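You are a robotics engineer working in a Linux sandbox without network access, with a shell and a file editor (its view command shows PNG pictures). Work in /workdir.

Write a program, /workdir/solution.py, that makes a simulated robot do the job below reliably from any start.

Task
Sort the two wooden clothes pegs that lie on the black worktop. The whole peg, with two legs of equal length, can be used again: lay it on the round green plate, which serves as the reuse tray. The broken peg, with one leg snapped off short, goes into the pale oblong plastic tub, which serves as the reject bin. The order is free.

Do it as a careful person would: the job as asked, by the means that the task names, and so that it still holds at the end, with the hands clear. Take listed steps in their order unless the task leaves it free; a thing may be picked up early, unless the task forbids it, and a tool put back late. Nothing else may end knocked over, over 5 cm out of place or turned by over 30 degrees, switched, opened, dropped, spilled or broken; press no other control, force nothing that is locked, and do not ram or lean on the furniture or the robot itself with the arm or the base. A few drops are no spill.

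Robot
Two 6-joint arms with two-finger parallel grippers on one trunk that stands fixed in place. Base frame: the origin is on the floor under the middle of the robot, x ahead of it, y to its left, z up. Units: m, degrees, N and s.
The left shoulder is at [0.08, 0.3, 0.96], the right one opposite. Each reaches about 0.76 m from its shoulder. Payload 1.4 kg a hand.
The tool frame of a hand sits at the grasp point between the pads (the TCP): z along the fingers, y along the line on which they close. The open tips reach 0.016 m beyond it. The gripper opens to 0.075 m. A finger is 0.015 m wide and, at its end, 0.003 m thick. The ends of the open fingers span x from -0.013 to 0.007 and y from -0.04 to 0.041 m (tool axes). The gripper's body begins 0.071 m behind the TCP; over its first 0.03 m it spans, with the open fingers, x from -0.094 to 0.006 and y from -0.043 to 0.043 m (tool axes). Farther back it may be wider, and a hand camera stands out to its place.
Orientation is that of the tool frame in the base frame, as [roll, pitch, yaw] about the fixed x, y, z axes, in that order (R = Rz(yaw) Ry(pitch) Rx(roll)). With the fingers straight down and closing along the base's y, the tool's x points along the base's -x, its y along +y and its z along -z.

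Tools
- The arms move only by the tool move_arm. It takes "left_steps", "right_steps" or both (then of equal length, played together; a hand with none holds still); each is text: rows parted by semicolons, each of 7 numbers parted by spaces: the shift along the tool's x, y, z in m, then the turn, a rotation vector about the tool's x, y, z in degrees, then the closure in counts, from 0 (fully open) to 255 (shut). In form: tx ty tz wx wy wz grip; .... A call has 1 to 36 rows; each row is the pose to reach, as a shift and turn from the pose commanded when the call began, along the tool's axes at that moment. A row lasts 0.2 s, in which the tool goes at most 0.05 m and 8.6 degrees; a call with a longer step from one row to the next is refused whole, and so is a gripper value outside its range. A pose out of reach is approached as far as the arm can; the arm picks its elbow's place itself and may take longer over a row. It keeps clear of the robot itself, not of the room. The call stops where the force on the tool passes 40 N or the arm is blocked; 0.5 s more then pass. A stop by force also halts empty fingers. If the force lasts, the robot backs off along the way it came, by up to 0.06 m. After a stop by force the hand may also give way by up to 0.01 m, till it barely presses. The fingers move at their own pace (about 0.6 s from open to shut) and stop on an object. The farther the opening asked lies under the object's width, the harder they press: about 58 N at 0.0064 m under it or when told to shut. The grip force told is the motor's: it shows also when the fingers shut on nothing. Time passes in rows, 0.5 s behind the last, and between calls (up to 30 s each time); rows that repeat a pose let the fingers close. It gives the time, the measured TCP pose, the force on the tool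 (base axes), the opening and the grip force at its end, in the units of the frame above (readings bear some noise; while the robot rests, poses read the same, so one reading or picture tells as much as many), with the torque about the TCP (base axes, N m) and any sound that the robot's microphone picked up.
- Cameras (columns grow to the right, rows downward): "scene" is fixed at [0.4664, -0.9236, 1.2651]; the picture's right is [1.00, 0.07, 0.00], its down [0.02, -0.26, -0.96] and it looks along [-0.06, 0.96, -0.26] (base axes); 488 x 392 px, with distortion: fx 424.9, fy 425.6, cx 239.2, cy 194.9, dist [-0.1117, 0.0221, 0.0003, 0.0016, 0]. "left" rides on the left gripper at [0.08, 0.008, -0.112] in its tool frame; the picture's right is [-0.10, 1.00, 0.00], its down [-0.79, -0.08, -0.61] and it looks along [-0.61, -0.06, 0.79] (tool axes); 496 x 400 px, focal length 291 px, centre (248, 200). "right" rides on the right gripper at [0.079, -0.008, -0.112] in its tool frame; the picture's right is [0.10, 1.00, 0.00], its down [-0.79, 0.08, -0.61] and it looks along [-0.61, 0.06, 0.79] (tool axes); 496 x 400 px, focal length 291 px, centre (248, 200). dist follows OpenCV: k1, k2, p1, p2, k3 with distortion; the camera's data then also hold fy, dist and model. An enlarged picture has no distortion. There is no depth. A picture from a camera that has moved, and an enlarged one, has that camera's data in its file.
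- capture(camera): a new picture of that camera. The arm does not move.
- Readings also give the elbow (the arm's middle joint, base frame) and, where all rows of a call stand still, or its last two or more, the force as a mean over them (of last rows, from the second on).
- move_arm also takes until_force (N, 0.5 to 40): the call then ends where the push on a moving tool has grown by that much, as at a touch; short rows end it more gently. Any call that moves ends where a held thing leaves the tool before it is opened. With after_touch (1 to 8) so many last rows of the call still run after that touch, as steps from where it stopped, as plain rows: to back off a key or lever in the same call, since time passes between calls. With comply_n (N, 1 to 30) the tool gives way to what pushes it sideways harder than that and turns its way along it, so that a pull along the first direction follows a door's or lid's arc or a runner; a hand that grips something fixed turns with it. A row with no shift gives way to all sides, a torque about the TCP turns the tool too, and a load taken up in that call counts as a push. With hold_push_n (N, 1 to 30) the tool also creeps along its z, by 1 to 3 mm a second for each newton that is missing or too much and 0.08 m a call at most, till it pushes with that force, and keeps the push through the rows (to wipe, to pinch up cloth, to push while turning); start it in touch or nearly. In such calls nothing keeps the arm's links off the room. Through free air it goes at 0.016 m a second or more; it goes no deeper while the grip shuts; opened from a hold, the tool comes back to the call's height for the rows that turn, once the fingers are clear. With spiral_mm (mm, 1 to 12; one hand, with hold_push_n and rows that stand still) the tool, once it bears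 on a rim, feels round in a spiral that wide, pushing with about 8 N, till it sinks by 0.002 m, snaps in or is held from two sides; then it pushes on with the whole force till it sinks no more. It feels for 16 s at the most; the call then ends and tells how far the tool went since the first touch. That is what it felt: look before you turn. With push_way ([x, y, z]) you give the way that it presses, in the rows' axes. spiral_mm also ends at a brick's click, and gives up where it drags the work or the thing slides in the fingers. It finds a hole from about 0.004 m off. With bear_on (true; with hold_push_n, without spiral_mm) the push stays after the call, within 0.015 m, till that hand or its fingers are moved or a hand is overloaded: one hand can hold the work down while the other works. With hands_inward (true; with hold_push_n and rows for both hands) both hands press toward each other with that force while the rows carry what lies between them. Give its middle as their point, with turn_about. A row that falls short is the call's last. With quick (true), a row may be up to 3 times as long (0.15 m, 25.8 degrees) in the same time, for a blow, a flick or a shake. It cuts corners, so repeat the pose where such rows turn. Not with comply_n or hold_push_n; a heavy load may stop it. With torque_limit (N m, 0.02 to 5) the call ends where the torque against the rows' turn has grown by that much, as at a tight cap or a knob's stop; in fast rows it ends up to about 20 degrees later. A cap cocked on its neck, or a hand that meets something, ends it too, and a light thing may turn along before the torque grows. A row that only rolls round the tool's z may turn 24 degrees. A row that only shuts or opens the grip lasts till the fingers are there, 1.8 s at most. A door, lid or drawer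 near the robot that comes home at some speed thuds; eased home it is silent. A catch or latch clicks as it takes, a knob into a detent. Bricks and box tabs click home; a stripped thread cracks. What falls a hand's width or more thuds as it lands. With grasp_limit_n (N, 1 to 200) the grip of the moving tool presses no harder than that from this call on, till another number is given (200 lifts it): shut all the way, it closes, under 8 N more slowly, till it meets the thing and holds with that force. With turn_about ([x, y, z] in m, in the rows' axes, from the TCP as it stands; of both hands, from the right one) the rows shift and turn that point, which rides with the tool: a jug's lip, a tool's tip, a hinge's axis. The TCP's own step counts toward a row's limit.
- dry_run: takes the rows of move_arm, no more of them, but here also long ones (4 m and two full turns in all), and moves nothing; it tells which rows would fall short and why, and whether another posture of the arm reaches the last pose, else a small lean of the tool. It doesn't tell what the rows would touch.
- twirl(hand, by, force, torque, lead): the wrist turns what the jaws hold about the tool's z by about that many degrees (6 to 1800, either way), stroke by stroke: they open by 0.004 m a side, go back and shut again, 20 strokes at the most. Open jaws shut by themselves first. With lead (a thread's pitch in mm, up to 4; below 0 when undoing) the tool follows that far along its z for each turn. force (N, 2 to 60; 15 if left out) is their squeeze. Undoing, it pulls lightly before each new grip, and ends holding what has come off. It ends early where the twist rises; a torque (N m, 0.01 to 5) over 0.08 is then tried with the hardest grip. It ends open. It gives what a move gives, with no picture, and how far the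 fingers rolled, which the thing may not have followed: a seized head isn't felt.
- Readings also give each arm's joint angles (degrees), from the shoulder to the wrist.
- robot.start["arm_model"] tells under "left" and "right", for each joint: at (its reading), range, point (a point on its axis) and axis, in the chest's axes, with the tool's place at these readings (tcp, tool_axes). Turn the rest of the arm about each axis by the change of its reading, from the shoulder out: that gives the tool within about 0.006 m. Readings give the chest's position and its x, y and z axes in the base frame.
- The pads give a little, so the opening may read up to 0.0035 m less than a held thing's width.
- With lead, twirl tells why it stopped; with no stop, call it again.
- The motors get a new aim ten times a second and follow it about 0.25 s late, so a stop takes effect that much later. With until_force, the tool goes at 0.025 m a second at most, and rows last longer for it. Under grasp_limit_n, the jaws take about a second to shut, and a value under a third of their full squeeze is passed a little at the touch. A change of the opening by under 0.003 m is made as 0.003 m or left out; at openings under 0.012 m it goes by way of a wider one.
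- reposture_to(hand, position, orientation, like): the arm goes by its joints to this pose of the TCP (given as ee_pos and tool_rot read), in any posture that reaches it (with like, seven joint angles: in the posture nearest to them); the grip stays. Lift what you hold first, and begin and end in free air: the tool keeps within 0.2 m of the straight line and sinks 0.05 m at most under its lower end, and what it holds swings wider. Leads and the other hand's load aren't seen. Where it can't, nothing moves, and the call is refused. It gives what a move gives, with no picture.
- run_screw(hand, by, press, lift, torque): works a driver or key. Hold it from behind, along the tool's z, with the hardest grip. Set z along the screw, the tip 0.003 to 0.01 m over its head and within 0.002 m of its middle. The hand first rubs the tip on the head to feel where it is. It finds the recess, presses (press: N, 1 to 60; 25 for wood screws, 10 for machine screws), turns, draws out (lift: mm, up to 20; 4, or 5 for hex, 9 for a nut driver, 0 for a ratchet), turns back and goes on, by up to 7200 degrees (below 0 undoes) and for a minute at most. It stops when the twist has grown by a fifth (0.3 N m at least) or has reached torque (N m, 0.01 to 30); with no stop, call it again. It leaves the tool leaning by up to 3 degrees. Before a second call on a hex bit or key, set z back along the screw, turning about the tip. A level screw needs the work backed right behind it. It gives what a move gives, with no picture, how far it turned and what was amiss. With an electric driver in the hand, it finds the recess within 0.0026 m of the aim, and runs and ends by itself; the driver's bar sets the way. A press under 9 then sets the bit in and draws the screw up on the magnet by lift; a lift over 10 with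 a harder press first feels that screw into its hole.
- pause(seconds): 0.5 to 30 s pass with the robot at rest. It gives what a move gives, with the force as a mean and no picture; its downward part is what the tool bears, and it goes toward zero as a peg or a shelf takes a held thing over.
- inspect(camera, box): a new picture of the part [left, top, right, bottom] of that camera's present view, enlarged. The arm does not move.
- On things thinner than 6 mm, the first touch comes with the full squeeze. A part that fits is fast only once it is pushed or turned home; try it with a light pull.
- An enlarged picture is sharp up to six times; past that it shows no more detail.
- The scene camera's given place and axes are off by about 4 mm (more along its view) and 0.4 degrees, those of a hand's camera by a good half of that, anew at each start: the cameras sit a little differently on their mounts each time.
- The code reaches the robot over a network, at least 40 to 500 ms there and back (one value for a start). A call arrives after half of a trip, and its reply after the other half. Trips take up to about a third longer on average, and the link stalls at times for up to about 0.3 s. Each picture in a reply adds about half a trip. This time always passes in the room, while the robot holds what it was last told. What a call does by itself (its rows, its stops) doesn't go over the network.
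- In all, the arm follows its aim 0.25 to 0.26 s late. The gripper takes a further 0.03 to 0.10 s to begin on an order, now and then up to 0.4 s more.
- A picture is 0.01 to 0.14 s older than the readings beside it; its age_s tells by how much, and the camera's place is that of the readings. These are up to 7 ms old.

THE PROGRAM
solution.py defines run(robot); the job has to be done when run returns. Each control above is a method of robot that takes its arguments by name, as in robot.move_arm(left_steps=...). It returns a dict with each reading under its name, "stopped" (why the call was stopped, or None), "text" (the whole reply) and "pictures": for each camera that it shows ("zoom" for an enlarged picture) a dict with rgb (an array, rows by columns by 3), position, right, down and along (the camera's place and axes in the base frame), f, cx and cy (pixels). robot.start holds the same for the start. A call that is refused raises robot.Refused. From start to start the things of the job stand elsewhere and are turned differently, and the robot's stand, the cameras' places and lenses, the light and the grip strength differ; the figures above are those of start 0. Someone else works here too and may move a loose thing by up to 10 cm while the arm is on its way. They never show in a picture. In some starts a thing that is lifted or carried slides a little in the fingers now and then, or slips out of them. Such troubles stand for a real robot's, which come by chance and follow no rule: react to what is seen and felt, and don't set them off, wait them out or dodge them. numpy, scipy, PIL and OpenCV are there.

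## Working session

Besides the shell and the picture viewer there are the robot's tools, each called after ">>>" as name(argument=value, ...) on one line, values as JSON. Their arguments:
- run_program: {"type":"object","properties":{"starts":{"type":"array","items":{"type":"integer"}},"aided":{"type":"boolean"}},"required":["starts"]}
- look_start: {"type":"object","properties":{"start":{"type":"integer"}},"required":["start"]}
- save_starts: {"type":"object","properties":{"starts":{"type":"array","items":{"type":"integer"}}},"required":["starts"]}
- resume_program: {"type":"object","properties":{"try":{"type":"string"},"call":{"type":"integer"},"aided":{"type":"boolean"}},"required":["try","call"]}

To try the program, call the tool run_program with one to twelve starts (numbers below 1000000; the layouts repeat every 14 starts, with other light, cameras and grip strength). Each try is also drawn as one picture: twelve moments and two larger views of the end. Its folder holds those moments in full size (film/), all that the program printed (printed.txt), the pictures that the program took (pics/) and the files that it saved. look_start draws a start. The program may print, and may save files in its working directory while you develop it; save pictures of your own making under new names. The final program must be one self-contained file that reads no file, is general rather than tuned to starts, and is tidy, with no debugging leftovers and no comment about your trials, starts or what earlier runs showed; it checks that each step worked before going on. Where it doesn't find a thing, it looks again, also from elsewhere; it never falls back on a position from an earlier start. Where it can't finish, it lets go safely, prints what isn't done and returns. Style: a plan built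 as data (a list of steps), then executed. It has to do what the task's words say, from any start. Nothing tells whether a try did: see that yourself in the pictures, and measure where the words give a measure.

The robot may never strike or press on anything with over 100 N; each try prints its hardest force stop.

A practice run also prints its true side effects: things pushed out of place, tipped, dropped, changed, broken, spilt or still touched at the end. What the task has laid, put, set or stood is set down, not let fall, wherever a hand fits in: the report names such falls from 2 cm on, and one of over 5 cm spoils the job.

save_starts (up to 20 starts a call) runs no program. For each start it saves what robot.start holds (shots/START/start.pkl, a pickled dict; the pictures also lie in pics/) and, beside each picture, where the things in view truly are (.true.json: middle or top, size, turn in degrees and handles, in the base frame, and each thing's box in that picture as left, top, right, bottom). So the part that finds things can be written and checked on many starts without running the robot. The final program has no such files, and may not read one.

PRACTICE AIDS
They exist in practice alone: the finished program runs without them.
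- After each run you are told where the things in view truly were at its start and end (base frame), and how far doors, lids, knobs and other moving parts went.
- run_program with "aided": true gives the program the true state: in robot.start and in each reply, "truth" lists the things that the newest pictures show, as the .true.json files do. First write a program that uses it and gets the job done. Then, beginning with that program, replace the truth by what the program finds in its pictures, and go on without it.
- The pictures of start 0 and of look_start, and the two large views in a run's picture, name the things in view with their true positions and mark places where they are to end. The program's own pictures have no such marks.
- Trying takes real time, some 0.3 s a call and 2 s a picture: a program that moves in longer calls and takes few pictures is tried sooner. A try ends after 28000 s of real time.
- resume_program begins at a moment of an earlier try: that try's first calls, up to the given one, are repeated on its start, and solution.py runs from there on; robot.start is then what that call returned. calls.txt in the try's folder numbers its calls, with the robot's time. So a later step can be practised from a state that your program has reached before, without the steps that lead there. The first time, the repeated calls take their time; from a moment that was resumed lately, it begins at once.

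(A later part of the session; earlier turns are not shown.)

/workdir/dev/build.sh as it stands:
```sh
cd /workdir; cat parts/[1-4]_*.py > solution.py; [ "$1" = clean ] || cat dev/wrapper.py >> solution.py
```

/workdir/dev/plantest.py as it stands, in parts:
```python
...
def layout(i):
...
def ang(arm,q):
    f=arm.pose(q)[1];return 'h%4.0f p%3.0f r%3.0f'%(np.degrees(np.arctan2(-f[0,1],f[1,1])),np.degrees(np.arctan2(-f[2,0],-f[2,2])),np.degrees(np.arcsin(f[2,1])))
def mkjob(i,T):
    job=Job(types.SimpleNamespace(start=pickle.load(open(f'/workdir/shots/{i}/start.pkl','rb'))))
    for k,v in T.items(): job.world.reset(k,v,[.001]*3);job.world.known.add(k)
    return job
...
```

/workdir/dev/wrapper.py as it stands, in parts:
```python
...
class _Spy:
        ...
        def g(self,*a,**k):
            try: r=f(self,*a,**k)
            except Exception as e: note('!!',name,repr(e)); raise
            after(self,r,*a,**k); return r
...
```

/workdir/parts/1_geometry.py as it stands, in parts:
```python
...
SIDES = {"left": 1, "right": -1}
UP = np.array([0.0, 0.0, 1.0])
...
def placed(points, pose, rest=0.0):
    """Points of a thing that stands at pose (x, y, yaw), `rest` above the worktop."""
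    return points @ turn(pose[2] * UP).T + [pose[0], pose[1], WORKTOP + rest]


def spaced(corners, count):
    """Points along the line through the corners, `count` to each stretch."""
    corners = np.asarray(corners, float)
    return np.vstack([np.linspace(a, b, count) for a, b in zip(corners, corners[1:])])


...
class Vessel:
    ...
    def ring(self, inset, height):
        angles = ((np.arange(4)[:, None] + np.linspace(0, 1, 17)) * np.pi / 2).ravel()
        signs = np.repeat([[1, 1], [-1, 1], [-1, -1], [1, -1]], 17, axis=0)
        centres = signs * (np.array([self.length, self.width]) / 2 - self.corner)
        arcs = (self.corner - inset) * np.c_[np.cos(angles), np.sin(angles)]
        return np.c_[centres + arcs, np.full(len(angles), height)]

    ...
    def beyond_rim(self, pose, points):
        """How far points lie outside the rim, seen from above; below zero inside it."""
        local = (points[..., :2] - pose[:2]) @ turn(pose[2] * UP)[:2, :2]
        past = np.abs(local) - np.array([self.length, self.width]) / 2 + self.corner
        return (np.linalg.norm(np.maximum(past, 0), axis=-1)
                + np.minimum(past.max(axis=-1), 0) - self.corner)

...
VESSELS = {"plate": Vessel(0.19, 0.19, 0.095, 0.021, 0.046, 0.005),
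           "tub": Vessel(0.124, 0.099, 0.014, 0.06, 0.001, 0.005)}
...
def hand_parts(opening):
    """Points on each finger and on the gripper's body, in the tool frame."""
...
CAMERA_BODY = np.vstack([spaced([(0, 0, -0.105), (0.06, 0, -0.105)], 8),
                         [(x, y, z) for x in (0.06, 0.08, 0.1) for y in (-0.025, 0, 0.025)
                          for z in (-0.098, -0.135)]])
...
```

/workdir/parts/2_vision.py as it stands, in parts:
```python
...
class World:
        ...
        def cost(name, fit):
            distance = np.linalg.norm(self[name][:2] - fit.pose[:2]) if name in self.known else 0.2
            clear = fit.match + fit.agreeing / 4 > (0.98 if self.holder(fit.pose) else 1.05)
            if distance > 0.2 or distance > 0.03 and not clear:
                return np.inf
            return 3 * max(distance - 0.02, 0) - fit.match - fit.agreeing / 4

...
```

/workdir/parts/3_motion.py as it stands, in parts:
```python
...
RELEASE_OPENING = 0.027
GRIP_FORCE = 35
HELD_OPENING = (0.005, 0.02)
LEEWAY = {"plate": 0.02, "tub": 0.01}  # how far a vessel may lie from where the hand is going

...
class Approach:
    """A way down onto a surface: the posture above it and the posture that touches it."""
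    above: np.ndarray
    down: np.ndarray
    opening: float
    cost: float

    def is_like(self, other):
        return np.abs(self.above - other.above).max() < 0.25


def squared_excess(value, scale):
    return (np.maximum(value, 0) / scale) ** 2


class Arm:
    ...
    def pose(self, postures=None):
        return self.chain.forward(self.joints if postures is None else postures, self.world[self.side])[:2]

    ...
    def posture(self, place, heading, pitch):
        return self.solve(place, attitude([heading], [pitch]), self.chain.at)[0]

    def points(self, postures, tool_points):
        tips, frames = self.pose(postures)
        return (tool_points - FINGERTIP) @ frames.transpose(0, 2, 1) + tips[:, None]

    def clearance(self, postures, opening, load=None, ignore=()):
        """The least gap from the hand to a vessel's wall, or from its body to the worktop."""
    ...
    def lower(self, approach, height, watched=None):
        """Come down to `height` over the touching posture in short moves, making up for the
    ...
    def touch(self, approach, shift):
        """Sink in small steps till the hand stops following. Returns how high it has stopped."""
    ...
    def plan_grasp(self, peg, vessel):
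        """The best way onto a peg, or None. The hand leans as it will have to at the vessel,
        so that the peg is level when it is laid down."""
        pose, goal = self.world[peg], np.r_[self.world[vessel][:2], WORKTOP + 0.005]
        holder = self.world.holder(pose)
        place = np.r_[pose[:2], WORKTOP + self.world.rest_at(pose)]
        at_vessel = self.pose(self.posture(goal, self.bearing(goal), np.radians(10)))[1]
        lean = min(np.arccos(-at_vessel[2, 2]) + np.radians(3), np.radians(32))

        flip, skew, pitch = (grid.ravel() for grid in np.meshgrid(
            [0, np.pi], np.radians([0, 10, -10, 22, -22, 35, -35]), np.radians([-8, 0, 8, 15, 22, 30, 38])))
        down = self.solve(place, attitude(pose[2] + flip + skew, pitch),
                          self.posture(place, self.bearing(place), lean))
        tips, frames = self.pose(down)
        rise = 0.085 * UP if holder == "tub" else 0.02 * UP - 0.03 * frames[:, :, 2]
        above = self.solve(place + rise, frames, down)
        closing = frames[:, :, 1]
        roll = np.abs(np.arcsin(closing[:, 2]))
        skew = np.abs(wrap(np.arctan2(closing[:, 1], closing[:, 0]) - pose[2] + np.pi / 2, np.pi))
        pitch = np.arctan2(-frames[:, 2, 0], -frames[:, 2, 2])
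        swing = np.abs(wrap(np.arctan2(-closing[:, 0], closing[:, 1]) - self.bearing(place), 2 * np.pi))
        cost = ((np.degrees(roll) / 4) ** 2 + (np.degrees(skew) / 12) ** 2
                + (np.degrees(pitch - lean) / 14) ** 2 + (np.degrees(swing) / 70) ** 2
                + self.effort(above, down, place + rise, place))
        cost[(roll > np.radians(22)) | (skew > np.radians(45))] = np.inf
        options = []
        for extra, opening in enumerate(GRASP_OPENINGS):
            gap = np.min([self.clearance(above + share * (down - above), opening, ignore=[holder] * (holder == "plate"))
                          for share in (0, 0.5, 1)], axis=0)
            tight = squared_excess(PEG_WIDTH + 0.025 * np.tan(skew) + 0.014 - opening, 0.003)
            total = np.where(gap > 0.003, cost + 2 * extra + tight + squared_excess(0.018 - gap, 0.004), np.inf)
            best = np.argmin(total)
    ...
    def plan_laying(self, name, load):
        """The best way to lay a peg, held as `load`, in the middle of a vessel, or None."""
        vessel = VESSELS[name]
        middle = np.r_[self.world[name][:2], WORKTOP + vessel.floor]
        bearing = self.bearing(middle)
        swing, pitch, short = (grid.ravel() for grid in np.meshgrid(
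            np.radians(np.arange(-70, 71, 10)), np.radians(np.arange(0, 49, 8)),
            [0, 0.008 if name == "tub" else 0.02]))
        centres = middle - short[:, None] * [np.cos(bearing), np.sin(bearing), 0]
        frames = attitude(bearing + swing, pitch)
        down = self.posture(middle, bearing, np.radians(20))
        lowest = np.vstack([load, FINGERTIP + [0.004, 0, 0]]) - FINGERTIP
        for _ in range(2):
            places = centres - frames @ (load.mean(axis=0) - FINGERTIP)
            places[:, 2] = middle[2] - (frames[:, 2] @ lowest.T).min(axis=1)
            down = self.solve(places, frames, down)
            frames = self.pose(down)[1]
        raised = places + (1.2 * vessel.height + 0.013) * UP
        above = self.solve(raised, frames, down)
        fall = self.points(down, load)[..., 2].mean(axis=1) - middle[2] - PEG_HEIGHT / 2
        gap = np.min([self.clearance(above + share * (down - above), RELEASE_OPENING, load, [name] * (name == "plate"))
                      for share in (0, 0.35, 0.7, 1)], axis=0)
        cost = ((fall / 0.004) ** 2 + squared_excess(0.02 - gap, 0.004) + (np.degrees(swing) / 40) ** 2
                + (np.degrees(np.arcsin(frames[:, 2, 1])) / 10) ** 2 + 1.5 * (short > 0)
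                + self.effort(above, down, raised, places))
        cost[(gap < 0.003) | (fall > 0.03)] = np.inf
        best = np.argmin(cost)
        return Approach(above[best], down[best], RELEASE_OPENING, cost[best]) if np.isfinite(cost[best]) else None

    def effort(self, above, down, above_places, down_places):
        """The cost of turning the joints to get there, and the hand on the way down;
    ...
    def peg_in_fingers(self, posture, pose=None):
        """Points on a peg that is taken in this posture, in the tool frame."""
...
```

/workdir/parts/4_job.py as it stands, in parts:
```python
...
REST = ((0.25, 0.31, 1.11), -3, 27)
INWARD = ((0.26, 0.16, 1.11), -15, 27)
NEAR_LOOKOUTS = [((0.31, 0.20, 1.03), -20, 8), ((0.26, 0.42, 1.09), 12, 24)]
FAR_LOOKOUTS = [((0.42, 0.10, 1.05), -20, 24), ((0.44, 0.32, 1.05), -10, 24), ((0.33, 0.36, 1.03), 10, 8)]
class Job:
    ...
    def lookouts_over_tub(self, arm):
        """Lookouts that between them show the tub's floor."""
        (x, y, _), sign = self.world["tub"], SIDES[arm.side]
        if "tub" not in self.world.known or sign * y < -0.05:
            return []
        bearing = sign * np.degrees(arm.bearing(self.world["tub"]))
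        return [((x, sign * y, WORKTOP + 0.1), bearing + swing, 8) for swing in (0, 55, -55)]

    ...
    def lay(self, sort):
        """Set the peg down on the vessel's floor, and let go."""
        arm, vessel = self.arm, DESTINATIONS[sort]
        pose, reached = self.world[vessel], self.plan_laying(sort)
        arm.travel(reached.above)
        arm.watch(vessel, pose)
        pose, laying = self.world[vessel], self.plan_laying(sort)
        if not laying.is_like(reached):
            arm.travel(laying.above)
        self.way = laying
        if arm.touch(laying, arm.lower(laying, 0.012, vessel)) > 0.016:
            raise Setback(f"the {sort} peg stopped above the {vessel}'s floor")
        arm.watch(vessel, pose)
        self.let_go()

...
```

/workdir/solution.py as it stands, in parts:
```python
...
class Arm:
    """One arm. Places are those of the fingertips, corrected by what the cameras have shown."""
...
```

```bash
cd /workdir && export OMP_NUM_THREADS=1 OPENBLAS_NUM_THREADS=1 && cat > dev/mc.py <<'E'
import sys
exec(open('/workdir/dev/plantest.py').read().split("if __name__")[0])
def foot(n,p):
    return placed(VESSELS[n].ring(0,0) if n in VESSELS else spaced([(-.036,-.007,0),(.036,-.007,0),(.036,.007,0),(-.036,.007,0),(-.036,-.007,0)],8),p)
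def gap(T,n):
    f=foot(n,T[n]);g=[]
    for m in T:
        if m==n: continue
        if m in VESSELS: g.append(VESSELS[m].beyond_rim(T[m],f).min())
        elif n in VESSELS: g.append(VESSELS[n].beyond_rim(T[n],foot(m,T[m])).min())
        else: g.append(np.linalg.norm(f[:,None]-foot(m,T[m])[None],axis=2).min())
    return min(g),f[:,0].min(),f[:,0].max()
def one(k):
    rng=np.random.default_rng(k);i=k%14
    for _ in range(200):
        T=layout(i);n=rng.choice(['first peg','second peg','tub','plate'],p=[.3,.3,.3,.1]);a=rng.uniform(0,6.28);d=rng.uniform(.05,.1)
        T[n]=T[n]+[d*np.cos(a),d*np.sin(a),rng.normal(0,.15)];g,x0,x1=gap(T,n)
        if g>.012 and x0>.335 and x1<.74: break
    job=mkjob(i,T);out=[]
    for peg,v in(('first peg','plate'),('second peg','tub')):
        res=[];why=''
        for arm in job.arms:
            gr=arm.plan_grasp(peg,v);l=gr and arm.plan_laying(v,arm.peg_in_fingers(gr.down))
            why+='G' if not gr else 'L' if not l else '+'
            if l: res.append((gr.cost+l.cost,gr.cost,l.cost))
        if not res or min(res)[0]>25: out.append('k%d lay%d moved %s %s gap %.0f: %s %s %s'%(k,i,n,np.round(T[n]*[1,1,57.3],3).tolist(),g*1e3,v,why,np.round(min(res),0) if res else 'NONE'))
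    return out
if __name__=='__main__':
    from multiprocessing import Pool
    R=Pool(2).map(one,range(int(sys.argv[1])))
    for o in R:
        for x in o: print(x)
E
time python dev/mc.py 420
```

```text
k58 lay2 moved tub [0.659, -0.069, 173.979] gap 86: tub LL NONE
k86 lay2 moved tub [0.655, -0.047, 179.226] gap 93: tub LL NONE
k100 lay2 moved tub [0.655, -0.027, 167.757] gap 103: tub LL NONE
k114 lay2 moved tub [0.663, -0.063, 180.598] gap 92: tub LL NONE
k123 lay11 moved tub [0.669, -0.206, -82.339] gap 92: tub LL NONE
k151 lay11 moved tub [0.653, -0.255, -69.79] gap 133: tub LL NONE
k160 lay6 moved tub [0.472, -0.234, 91.647] gap 19: tub L+ [27. 19.  9.]
k165 lay11 moved tub [0.652, -0.188, -87.98] gap 67: tub LL NONE
k226 lay2 moved tub [0.675, -0.073, 178.329] gap 97: tub LL NONE
k282 lay2 moved tub [0.657, -0.042, 159.192] gap 99: tub LL NONE
k338 lay2 moved tub [0.666, -0.039, 170.952] gap 106: tub LL NONE
k361 lay11 moved tub [0.677, -0.254, -86.435] gap 137: tub LL NONE
real	2m36.024s
user	5m2.558s
sys	0m5.331s
```

```bash
cd /workdir && export OMP_NUM_THREADS=1 OPENBLAS_NUM_THREADS=1 && cat > dev/mc2.py <<'E'
exec(open('/workdir/dev/plantest.py').read().split("if __name__")[0])
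for i,p in [(2,[0.659, -0.069, 173.979]),(2,[0.655, -0.047, 179.226]),(2,[0.655, -0.027, 167.757]),(11,[0.669, -0.206, -82.339]),(11,[0.653, -0.255, -69.79]),(11,[0.652, -0.188, -87.98]),(2,[0.675, -0.073, 178.329]),(11,[0.677, -0.254, -86.435]),(11,[0.64,-.226,-84]),(2,[.64,-.1,173])]:
    o=[]
    for low in (42,27,15):
        T=layout(i);T['tub']=np.array(p)*[1,1,1/57.3];job=mkjob(i,T);arm=job.arms[1];arm.chain.low[2]=np.radians(low)
        g=arm.plan_grasp('second peg','tub');ld=arm.peg_in_fingers(g.down);l=arm.plan_laying('tub',ld)
        o.append('c%.0f %s gap %.0f fall %.0f'%(l.cost,ang(arm,l.down),min(arm.clearance((l.above+s*(l.down-l.above))[None],.027,ld)[0] for s in (0,.35,.7,1))*1e3,(arm.points(l.down[None],ld)[0,:,2].mean()-.9195)*1e3) if l else 'NONE')
    print(i,p,o)
import glob
for i in (2,11):
    S={}
    for f in glob.glob(f'/workdir/shots/{i}/pics/*.true.json'):
        for t in json.load(open(f))['things']:
            c=t.get('centre')
            if c and .5<c[0]<.8 and -.55<c[1]<.2 and c[2]>.91 and 'size' in t: S[t['name'],tuple(c)]=t['size']
    print(i,S)
E
python dev/mc2.py
```

```text
2 [0.659, -0.069, 173.979] ['NONE', 'c26 h  -6 p 44 r  6 gap 3 fall 9', 'c23 h   3 p 42 r  3 gap 3 fall 8']
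2 [0.655, -0.047, 179.226] ['NONE', 'c25 h   5 p 44 r  4 gap 3 fall 9', 'c23 h   5 p 43 r  4 gap 4 fall 8']
2 [0.655, -0.027, 167.757] ['NONE', 'NONE', 'NONE']
11 [0.669, -0.206, -82.339] ['NONE', 'NONE', 'c20 h   9 p 36 r  0 gap 3 fall 4']
11 [0.653, -0.255, -69.79] ['NONE', 'c17 h  14 p 31 r -5 gap 5 fall 2', 'c16 h  14 p 31 r -5 gap 6 fall 2']
11 [0.652, -0.188, -87.98] ['NONE', 'c20 h   1 p 34 r  0 gap 3 fall 2', 'c19 h   1 p 33 r  0 gap 4 fall 2']
2 [0.675, -0.073, 178.329] ['NONE', 'c33 h -22 p 51 r 10 gap 3 fall 13', 'c25 h   3 p 44 r  7 gap 3 fall 9']
11 [0.677, -0.254, -86.435] ['NONE', 'NONE', 'c21 h   4 p 36 r  0 gap 3 fall 4']
11 [0.64, -0.226, -84] ['c17 h   7 p 33 r  0 gap 4 fall 2', 'c12 h   7 p 30 r  0 gap 7 fall 2', 'c11 h   7 p 29 r  0 gap 8 fall 2']
2 [0.64, -0.1, 173] ['c18 h   0 p 40 r  3 gap 5 fall 6', 'c14 h  -0 p 37 r  2 gap 7 fall 4', 'c13 h  -0 p 36 r  2 gap 8 fall 4']
2 {('broken clothes peg', (0.503, -0.131, 0.915)): [0.072, 0.014, 0.009], ('empty food tub', (0.618, -0.119, 0.94)): [0.125, 0.1, 0.06]}
11 {('empty food tub', (0.611, -0.226, 0.94)): [0.125, 0.1, 0.06], ('side plate', (0.514, 0.003, 0.921)): [0.19, 0.19, 0.022]}
```

```bash
cd /workdir && export OMP_NUM_THREADS=1 OPENBLAS_NUM_THREADS=1 && python - <<'E'
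p='parts/3_motion.py'; s=open(p).read()
s=s.replace('''    cost: float

    def is_like''','''    cost: float
    touches: bool = True  # False where the hand does not fit in all the way

    def is_like''')
s=s.replace('''        swing, pitch, short = (grid.ravel() for grid in np.meshgrid(
            np.radians(np.arange(-70, 71, 10)), np.radians(np.arange(0, 49, 8)),
            [0, 0.008 if name == "tub" else 0.02]))
''','''        swing, pitch, spot = (grid.ravel() for grid in np.meshgrid(
            np.radians(np.arange(-70, 71, 10)), np.radians(np.arange(0, 49, 8)), range(len(SPOTS[name]))))
        short, high = np.array(SPOTS[name])[spot].T
''')
s=s.replace("places[:, 2] = middle[2] - (frames[:, 2] @ lowest.T).min(axis=1)","places[:, 2] = middle[2] + high - (frames[:, 2] @ lowest.T).min(axis=1)")
s=s.replace("raised = places + (1.2 * vessel.height + 0.013) * UP","raised = places + (1.2 * vessel.height + 0.013 - high[:, None]) * UP")
s=s.replace('''        cost[(gap < 0.003) | (fall > 0.03)] = np.inf
        best = np.argmin(cost)
        return Approach(above[best], down[best], RELEASE_OPENING, cost[best]) if np.isfinite(cost[best]) else None
''','''        cost[(gap < 0.004) | (fall > 0.042)] = np.inf
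        best = np.argmin(cost)
        if np.isfinite(cost[best]):
            return Approach(above[best], down[best], RELEASE_OPENING, cost[best], high[best] == 0)
        return None
''')
s=s.replace('''LEEWAY = {''','''# Where a peg may be let go: how far short of the vessel's middle, and how high over its floor.
SPOTS = {"plate": [(0, 0), (0.02, 0)], "tub": [(0, 0), (0.008, 0), (0, 0.012), (0, 0.026)]}
LEEWAY = {''')
open(p,'w').write(s)
p='parts/4_job.py'; s=open(p).read()
s=s.replace('''        if arm.touch(laying, arm.lower(laying, 0.012, vessel)) > 0.016:
''','''        shift = arm.lower(laying, 0.012 if laying.touches else 0.0, vessel)
        if laying.touches and arm.touch(laying, shift) > 0.016:
''')
open(p,'w').write(s)
E
sed -i 's/for low in (42,27,15)/for low in (42,30)/' dev/mc2.py; python dev/mc2.py | head -10; python dev/plantest.py | grep tub | cut -c60-200
```

```text
2 [0.659, -0.069, 173.979] ['c43 h   3 p 48 r  2 gap 8 fall 23', 'c38 h   2 p 45 r  2 gap 9 fall 21']
2 [0.655, -0.047, 179.226] ['c44 h   6 p 48 r  5 gap 8 fall 23', 'c38 h   5 p 45 r  4 gap 10 fall 21']
2 [0.655, -0.027, 167.757] ['c58 h  -1 p 52 r  6 gap 4 fall 25', 'c50 h   5 p 49 r  0 gap 5 fall 24']
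11 [0.669, -0.206, -82.339] ['c35 h   9 p 41 r  0 gap 6 fall 18', 'c30 h   9 p 38 r  0 gap 7 fall 17']
11 [0.653, -0.255, -69.79] ['c27 h  13 p 36 r -6 gap 9 fall 16', 'c23 h  14 p 34 r -6 gap 10 fall 15']
11 [0.652, -0.188, -87.98] ['c29 h   2 p 38 r  2 gap 8 fall 17', 'c24 h   1 p 35 r  1 gap 9 fall 15']
2 [0.675, -0.073, 178.329] ['c50 h   3 p 51 r  3 gap 7 fall 24', 'c43 h   2 p 48 r  3 gap 9 fall 23']
11 [0.677, -0.254, -86.435] ['c36 h   4 p 41 r  0 gap 5 fall 19', 'c31 h   4 p 39 r  0 gap 7 fall 17']
11 [0.64, -0.226, -84] ['c17 h   7 p 33 r  0 gap 4 fall 2', 'c13 h   7 p 30 r  0 gap 7 fall 2']
2 [0.64, -0.1, 173] ['c18 h   0 p 40 r  3 gap 5 fall 6', 'c14 h  -0 p 38 r  2 gap 7 fall 5']
 yaw -17 o40 | lay c 4.6 h  79 p 16 r -0 (up h  79 p 16 r -0) gap 18 0.3s 1
 yaw -20 o40 | lay c 2.7 h  31 p 16 r -0 (up h  30 p 26 r -3) gap 18 0.3s 1
 yaw 121 o40 | lay c 9.3 h  -2 p 34 r  1 (up h  -0 p 42 r  3) gap 10 0.3s 2
 yaw  -7 o40 | lay c 2.8 h  -2 p 24 r -0 (up h  -2 p 25 r  0) gap 16 0.3s 1
 yaw-154 o40 | lay c 2.4 h -22 p 16 r  0 (up h -22 p 16 r  0) gap 17 0.3s 1
 yaw  96 o40 | lay c 6.8 h  31 p 16 r -0 (up h  31 p 18 r -1) gap 12 0.3s 1
 yaw 101 o40 | lay c 7.2 h -28 p 16 r  0 (up h -28 p 17 r  1) gap 12 0.3s 1
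 yaw -76 o40 | lay c 4.4 h  81 p 16 r -0 (up h  81 p 17 r -2) gap 17 0.2s 2
 yaw-128 o40 | lay c 5.0 h -38 p 16 r  0 (up h -38 p 20 r  4) gap 16 0.3s 2
 yaw -61 o40 | lay c 2.3 h  -7 p 24 r -0 (up h  -7 p 24 r  0) gap 16 0.3s 1
 yaw -53 o40 | lay c 3.6 h  45 p 16 r -0 (up h  40 p 16 r -2) gap 17 0.3s 1
 yaw 175 o40 | lay c 7.5 h   8 p 27 r  0 (up h   8 p 36 r  0) gap 11 0.3s 1
 yaw -16 o40 | lay c 2.8 h -16 p 16 r  0 (up h -15 p 22 r  3) gap 17 0.3s 2
 yaw-103 o40 | lay c 3.3 h -18 p 16 r  0 (up h -17 p 25 r  5) gap 17 0.3s 1
```

```bash
cd /workdir && export OMP_NUM_THREADS=1 OPENBLAS_NUM_THREADS=1 && cat > dev/clutter.py <<'E'
import pickle,glob,numpy as np
C={i:{} for i in range(14)}
for d in glob.glob('/workdir/runs/0[01][2378 9]_start*/log.pkl'):
    i=int(d.split('start')[1].split('/')[0])%14
    try: L=pickle.load(open(d,'rb'))
    except Exception: continue
    for r in L:
        if not isinstance(r,dict): continue
        for t in r.get('truth',[]):
            c=t.get('centre')
            if c and 'size' in t and len(t['size'])==3 and c[0]<.82 and abs(c[1])<.7 and c[2]>.912 and not any(k in t['name'] for k in('peg','tub','side plate','cord')):
                C[i][t['name'],round(c[0],2),round(c[1],2)]=(c,t['size'],t['yaw'])
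pickle.dump(C,open('/workdir/dev/clutter.pkl','wb'))
for i in C: print(i,[(k[0].split()[-1],k[1],k[2]) for k in C[i] if 'lid' not in k[0] and 'base' not in k[0]])
print({k[0]:v[1:] for i in C for k,v in C[i].items()})
E
python dev/clutter.py
```

```text
0 [('canister', 0.7, 0.06), ('canister', 0.7, -0.04), ('canister', 0.7, -0.14), ('kettle', 0.7, -0.55)]
1 [('canister', 0.75, 0.2), ('canister', 0.75, 0.1), ('canister', 0.75, 0.0), ('kettle', 0.76, -0.35), ('jug', 0.69, -0.63), ('machine', 0.78, -0.65), ('holder', 0.75, -0.64), ('tamper', 0.76, -0.7)]
2 [('canister', 0.7, 0.34), ('canister', 0.7, 0.24), ('canister', 0.7, 0.14), ('kettle', 0.7, -0.45), ('kettle', 0.71, -0.45)]
3 [('canister', 0.75, 0.2), ('canister', 0.75, 0.1), ('canister', 0.75, -0.0), ('kettle', 0.76, -0.35), ('jug', 0.69, -0.63), ('machine', 0.78, -0.65), ('holder', 0.75, -0.64)]
4 [('canister', 0.7, 0.0), ('canister', 0.7, -0.1), ('canister', 0.7, -0.2), ('kettle', 0.7, -0.55)]
5 [('canister', 0.7, 0.15), ('canister', 0.7, 0.06), ('canister', 0.7, -0.04), ('kettle', 0.7, -0.4), ('jug', 0.64, -0.68)]
6 [('canister', 0.7, 0.21), ('canister', 0.7, 0.11), ('canister', 0.7, 0.01), ('kettle', 0.7, -0.6)]
7 [('canister', 0.7, 0.26), ('canister', 0.7, 0.16), ('canister', 0.7, 0.06), ('kettle', 0.7, -0.55)]
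8 [('canister', 0.7, 0.18), ('jug', 0.64, -0.58), ('canister', 0.7, 0.08), ('canister', 0.7, -0.02), ('kettle', 0.7, -0.3)]
9 [('canister', 0.7, 0.07), ('canister', 0.7, -0.03), ('canister', 0.7, -0.13), ('kettle', 0.7, -0.4)]
10 [('canister', 0.7, 0.11), ('canister', 0.7, 0.01), ('canister', 0.7, -0.09), ('kettle', 0.7, -0.5)]
11 [('canister', 0.74, 0.22), ('canister', 0.74, 0.12), ('canister', 0.74, 0.02), ('kettle', 0.7, -0.45)]
12 [('canister', 0.7, 0.21), ('canister', 0.7, 0.11), ('canister', 0.7, 0.01), ('kettle', 0.7, -0.6)]
13 [('canister', 0.75, 0.14), ('canister', 0.75, 0.24), ('canister', 0.75, 0.04), ('kettle', 0.76, -0.35)]
{'orange canister': ([0.094, 0.094, 0.122], -76.0), 'wooden canister lid': ([0.096, 0.096, 0.017], -90.0), 'electric kettle': ([0.219, 0.156, 0.196], 90.0), 'kettle base': ([0.179, 0.179, 0.023], 90.0), 'steel frothing jug': ([0.12, 0.08, 0.098], -90.0), 'espresso machine': ([0.158, 0.3, 0.305], -90.0), 'coffee filter holder': ([0.07, 0.165, 0.038], 80.0), 'coffee tamper': ([0.056, 0.056, 0.074], -90.0)}
```

```bash
cd /workdir && export OMP_NUM_THREADS=1 OPENBLAS_NUM_THREADS=1 && cat > dev/mc3.py <<'E'
import sys
exec(open('/workdir/dev/mc.py').read().split("def one")[0])
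CL=pickle.load(open('/workdir/dev/clutter.pkl','rb'))
def obst(i):
    O=[]
    for k,(c,s,y) in CL[i].items():
        if k[0]=='orange canister': O.append((c[0],c[1],.048,1.045))
        if k[0]=='electric kettle': O+=[(c[0],c[1]-.03,.085,1.14),(c[0],c[1]+.06,.015,1.12),(c[0],c[1]+.095,.015,1.12)]
        if 'jug' in k[0]: O.append((c[0],c[1],.06,1.05))
    return O
def dist(O,P):
    return min(np.hypot(np.maximum(np.hypot(P[...,0]-x,P[...,1]-y)-r,0),np.maximum(P[...,2]-h,0)).min() for x,y,r,h in O)
def hand(arm,q,o): return arm.points(np.array(q),np.vstack(hand_parts(o)+[CAMERA_BODY]))
def one(k):
    rng=np.random.default_rng(k);i=k%14;O=obst(i);n=None;T=layout(i)
    for _ in range(200*(k>=14)):
        T=layout(i);n=rng.choice(['first peg','second peg','tub','plate'],p=[.4,.3,.2,.1]);a=rng.normal(0,.9);d=rng.uniform(.05,.1)
        T[n]=T[n]+[d*np.cos(a),d*np.sin(a),rng.normal(0,.15)];g,x0,x1=gap(T,n)
        if g>.012 and x0>.335 and dist(O,foot(n,T[n]))>.012: break
    else: T=layout(i)
    job=mkjob(i,T);out=[]
    for peg,v in(('first peg','plate'),('second peg','tub')):
        res=[]
        for arm in job.arms:
            gr=arm.plan_grasp(peg,v);l=gr and arm.plan_laying(v,arm.peg_in_fingers(gr.down))
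            if l: res.append((gr.cost+l.cost,dist(O,hand(arm,[gr.above,gr.down],.04)),dist(O,hand(arm,[l.above,l.down],.06)),ang(arm,gr.down)))
        if not res or min(min(res)[1:3])<.02: out.append('k%d lay%d moved %s %s: %s %s'%(k,i,n,n and np.round(T[n]*[1,1,57.3],3).tolist(),v,'c%.0f grasp gap %.0f lay gap %.0f %s'%(min(res)[0],min(res)[1]*1e3,min(res)[2]*1e3,min(res)[3]) if res else 'NONE'))
    if k<14:
        for arm in job.arms:
            s=SIDES[arm.side]
            for lo in [REST,INWARD]+NEAR_LOOKOUTS+FAR_LOOKOUTS+job.lookouts_over_tub(arm):
                (x,y,z),h,p=lo;q=arm.posture(np.array([x,s*y,z]),np.radians(s*h),np.radians(p));d=dist(O,hand(arm,[q],0));c=arm.clearance(q[None],0)[0]
                if d<.03 or c<.025: out.append('lay%d lookout %s %s gap %.0f clear %.0f'%(i,arm.side,np.round([x,y,z,h],2),d*1e3,c*1e3))
    return out
if __name__=='__main__':
    from multiprocessing import Pool
    R=Pool(2).map(one,range(int(sys.argv[1])))
    for o in R:
        for x in o: print(x)
E
time python dev/mc3.py 280
```

```text
k24 lay10 moved first peg [0.583, 0.133, 135.402]: plate c3 grasp gap 16 lay gap 91 h -45 p 30 r  0
k36 lay8 moved first peg [0.601, 0.205, 18.009]: plate c3 grasp gap 1 lay gap 125 h  18 p 30 r  0
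k50 lay8 moved first peg [0.587, 0.186, 23.676]: plate c3 grasp gap 4 lay gap 111 h  23 p 25 r -2
k78 lay8 moved first peg [0.601, 0.174, 23.211]: plate c3 grasp gap 7 lay gap 125 h  23 p 30 r -0
k134 lay8 moved first peg [0.59, 0.127, 15.25]: plate c3 grasp gap 12 lay gap 125 h  15 p 30 r -0
k159 lay5 moved tub [0.555, -0.352, 88.647]: tub c9 grasp gap 162 lay gap 19 h  96 p 15 r -0
k162 lay8 moved first peg [0.578, 0.24, 31.996]: plate c3 grasp gap 18 lay gap 110 h  32 p 22 r -0
k172 lay4 moved second peg [0.58, -0.503, -147.485]: tub c9 grasp gap 0 lay gap 171 h  22 p 32 r -2
k186 lay4 moved second peg [0.629, -0.47, -144.35]: tub c12 grasp gap 0 lay gap 183 h  24 p 40 r -2
k200 lay4 moved second peg [0.586, -0.465, -151.611]: tub c7 grasp gap 19 lay gap 171 h  28 p 31 r -1
k215 lay5 moved tub [0.554, -0.35, 101.952]: tub c8 grasp gap 162 lay gap 17 h  96 p 15 r -0
k218 lay8 moved first peg [0.595, 0.187, 3.497]: plate c3 grasp gap 8 lay gap 111 h   3 p 25 r -1
k232 lay8 moved first peg [0.6, 0.212, 36.645]: plate c4 grasp gap 0 lay gap 125 h  36 p 31 r -1
k246 lay8 moved first peg [0.583, 0.176, 17.769]: plate c3 grasp gap 14 lay gap 111 h  17 p 24 r -1
k271 lay5 moved tub [0.549, -0.367, 66.589]: tub c9 grasp gap 162 lay gap 4 h  96 p 15 r -0
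real	1m56.906s
user	3m44.276s
sys	0m6.485s
```

```bash
cd /workdir && export OMP_NUM_THREADS=1 OPENBLAS_NUM_THREADS=1 && python - <<'E'
p='parts/3_motion.py'; s=open(p).read()
s=s.replace("np.radians([-8, 0, 8, 15, 22, 30, 38])","np.radians([-8, 0, 8, 15, 22, 30, 38, 45])")
s=s.replace('''        cost = ((np.degrees(roll) / 4) ** 2''','''        overhang = self.points(down, hand_parts(0)[2])[..., 0].max(axis=1) - max(BACK_ROW, pose[0] + 0.02)
        cost = ((np.degrees(roll) / 4) ** 2''')
s=s.replace('''                + self.effort(above, down, place + rise, place))''','''                + squared_excess(overhang, 0.01) + self.effort(above, down, place + rise, place))''')
s=s.replace('''GRIP_FORCE = 35
''','''GRIP_FORCE = 35
BACK_ROW = 0.605  # beyond this x, tall things may stand on the worktop
''')
open(p,'w').write(s)
E
time python dev/mc3.py 280; python dev/plantest.py | cut -c1-72 | paste - - 
```

```text
k159 lay5 moved tub [0.555, -0.352, 88.647]: tub c9 grasp gap 162 lay gap 19 h  96 p 15 r -0
k172 lay4 moved second peg [0.58, -0.503, -147.485]: tub c13 grasp gap 6 lay gap 183 h  23 p 38 r  0
k186 lay4 moved second peg [0.629, -0.47, -144.35]: tub c14 grasp gap 0 lay gap 183 h  24 p 40 r -2
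k215 lay5 moved tub [0.554, -0.35, 101.952]: tub c8 grasp gap 162 lay gap 17 h  96 p 15 r -0
k232 lay8 moved first peg [0.6, 0.212, 36.645]: plate c10 grasp gap 20 lay gap 141 h  15 p 38 r  0
k271 lay5 moved tub [0.549, -0.367, 66.589]: tub c9 grasp gap 162 lay gap 4 h  96 p 15 r -0
 0 plate l grasp c 1.2 h -18 p 30 r -0 (up h -18 p 30 r -0) yaw 162 o40 	 0   tub r grasp c 1.1 h -17 p 15 r -0 (up h -17 p 15 r  0) yaw -17 o40 
 1 plate l grasp c 0.8 h -36 p 30 r  0 (up h -36 p 30 r  0) yaw 144 o40 	 1   tub r grasp c 1.1 h -20 p 15 r  0 (up h -20 p 15 r  0) yaw -20 o40 
 2 plate l grasp c 2.4 h  80 p 15 r -0 (up h  80 p 15 r -0) yaw  80 o40 	 2   tub r grasp c 2.9 h -59 p 30 r  0 (up h -58 p 30 r  3) yaw 121 o40 
 3 plate l grasp c 3.7 h -86 p 15 r  3 (up h -85 p 16 r  8) yaw  94 o40 	 3   tub r grasp c 1.3 h  -7 p 22 r -0 (up h  -7 p 22 r  0) yaw  -7 o40 
 4 plate r grasp c 2.2 h 100 p 22 r -0 (up h 100 p 23 r -1) yaw 100 o40 	 4   tub r grasp c 2.3 h  26 p 22 r  0 (up h  26 p 22 r -0) yaw-154 o40 
 5 plate l grasp c 1.5 h  19 p 22 r -0 (up h  19 p 22 r -0) yaw  19 o40 	 5   tub r grasp c 3.6 h  86 p 15 r -0 (up h  86 p 15 r -0) yaw  96 o40 
 6 plate l grasp c 2.6 h -90 p 15 r  0 (up h -90 p 15 r  0) yaw -90 o40 	 6   tub r grasp c 3.1 h -79 p 15 r  0 (up h -79 p 15 r  0) yaw 101 o40 
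 7 plate l grasp c 0.7 h   9 p 15 r -0 (up h   9 p 15 r -0) yaw-171 o40 	 7   tub r grasp c 2.7 h -76 p 15 r  0 (up h -76 p 15 r  0) yaw -76 o40 
 8 plate l grasp c 1.0 h  17 p 22 r -0 (up h  17 p 22 r -0) yaw  17 o40 	 8   tub r grasp c 1.9 h  52 p 22 r -0 (up h  52 p 22 r -0) yaw-128 o40 
 9 plate l grasp c 3.3 h-108 p 30 r  0 (up h-106 p 30 r  4) yaw  72 o40 	 9   tub r grasp c 2.8 h -61 p 22 r  0 (up h -61 p 22 r  0) yaw -61 o40 
10 plate l grasp c 1.1 h -43 p 30 r  0 (up h -43 p 30 r  0) yaw 137 o40 	10   tub r grasp c 2.4 h -53 p 15 r  0 (up h -53 p 15 r  0) yaw -53 o40 
11 plate l grasp c 2.8 h  58 p 30 r -0 (up h  58 p 30 r -0) yaw-122 o40 	11   tub r grasp c 1.5 h  -5 p 30 r  0 (up h  -5 p 30 r  0) yaw 175 o40 
12 plate l grasp c 1.0 h   2 p 15 r -0 (up h   2 p 15 r -0) yaw   2 o40 	12   tub r grasp c 1.7 h -16 p 15 r  0 (up h -16 p 15 r  0) yaw -16 o40 
13 plate l grasp c 2.1 h -75 p 22 r  0 (up h -75 p 22 r  0) yaw -75 o40 	13   tub r grasp c 1.7 h  77 p 15 r -0 (up h  77 p 15 r -0) yaw-103 o40 
real	2m11.855s
user	4m13.058s
sys	0m5.770s
```

```bash
cd /workdir && cat > dev/stage_drop.py <<'E'


# ===== practice only: stage one drop per peg, to exercise the recovery =====
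_send=Arm.send; _st={}
def _drop_send(self,postures,**o):
    if not _st: _st.update(rng=np.random.default_rng(int(self.robot.start['pictures']['scene']['rgb'].sum())),n={},at={})
    if self.held and not o:
        h=self.held; _st['n'][h]=_st['n'].get(h,0)+1
        if _st['n'][h]==_st['at'].setdefault(h,int(_st['rng'].choice([2,2,2,3,3]))):
            k=max(1,int(len(postures)*_st['rng'].uniform(.25,.8))); _send(self,postures[:k]); keep=self.held; self.held=None
            self.grip=0.03; _send(self,postures[k-1:k+3]); self.grip=0.0; self.held=keep
            print('STAGED DROP at',np.round(self.pose()[0],3))
            return _send(self,np.tile(self.aim,(4,1)))
    return _send(self,postures,**o)
Arm.send=_drop_send
E
sh dev/build.sh && cat dev/stage_drop.py >> solution.py
```

```text
(no output)
```

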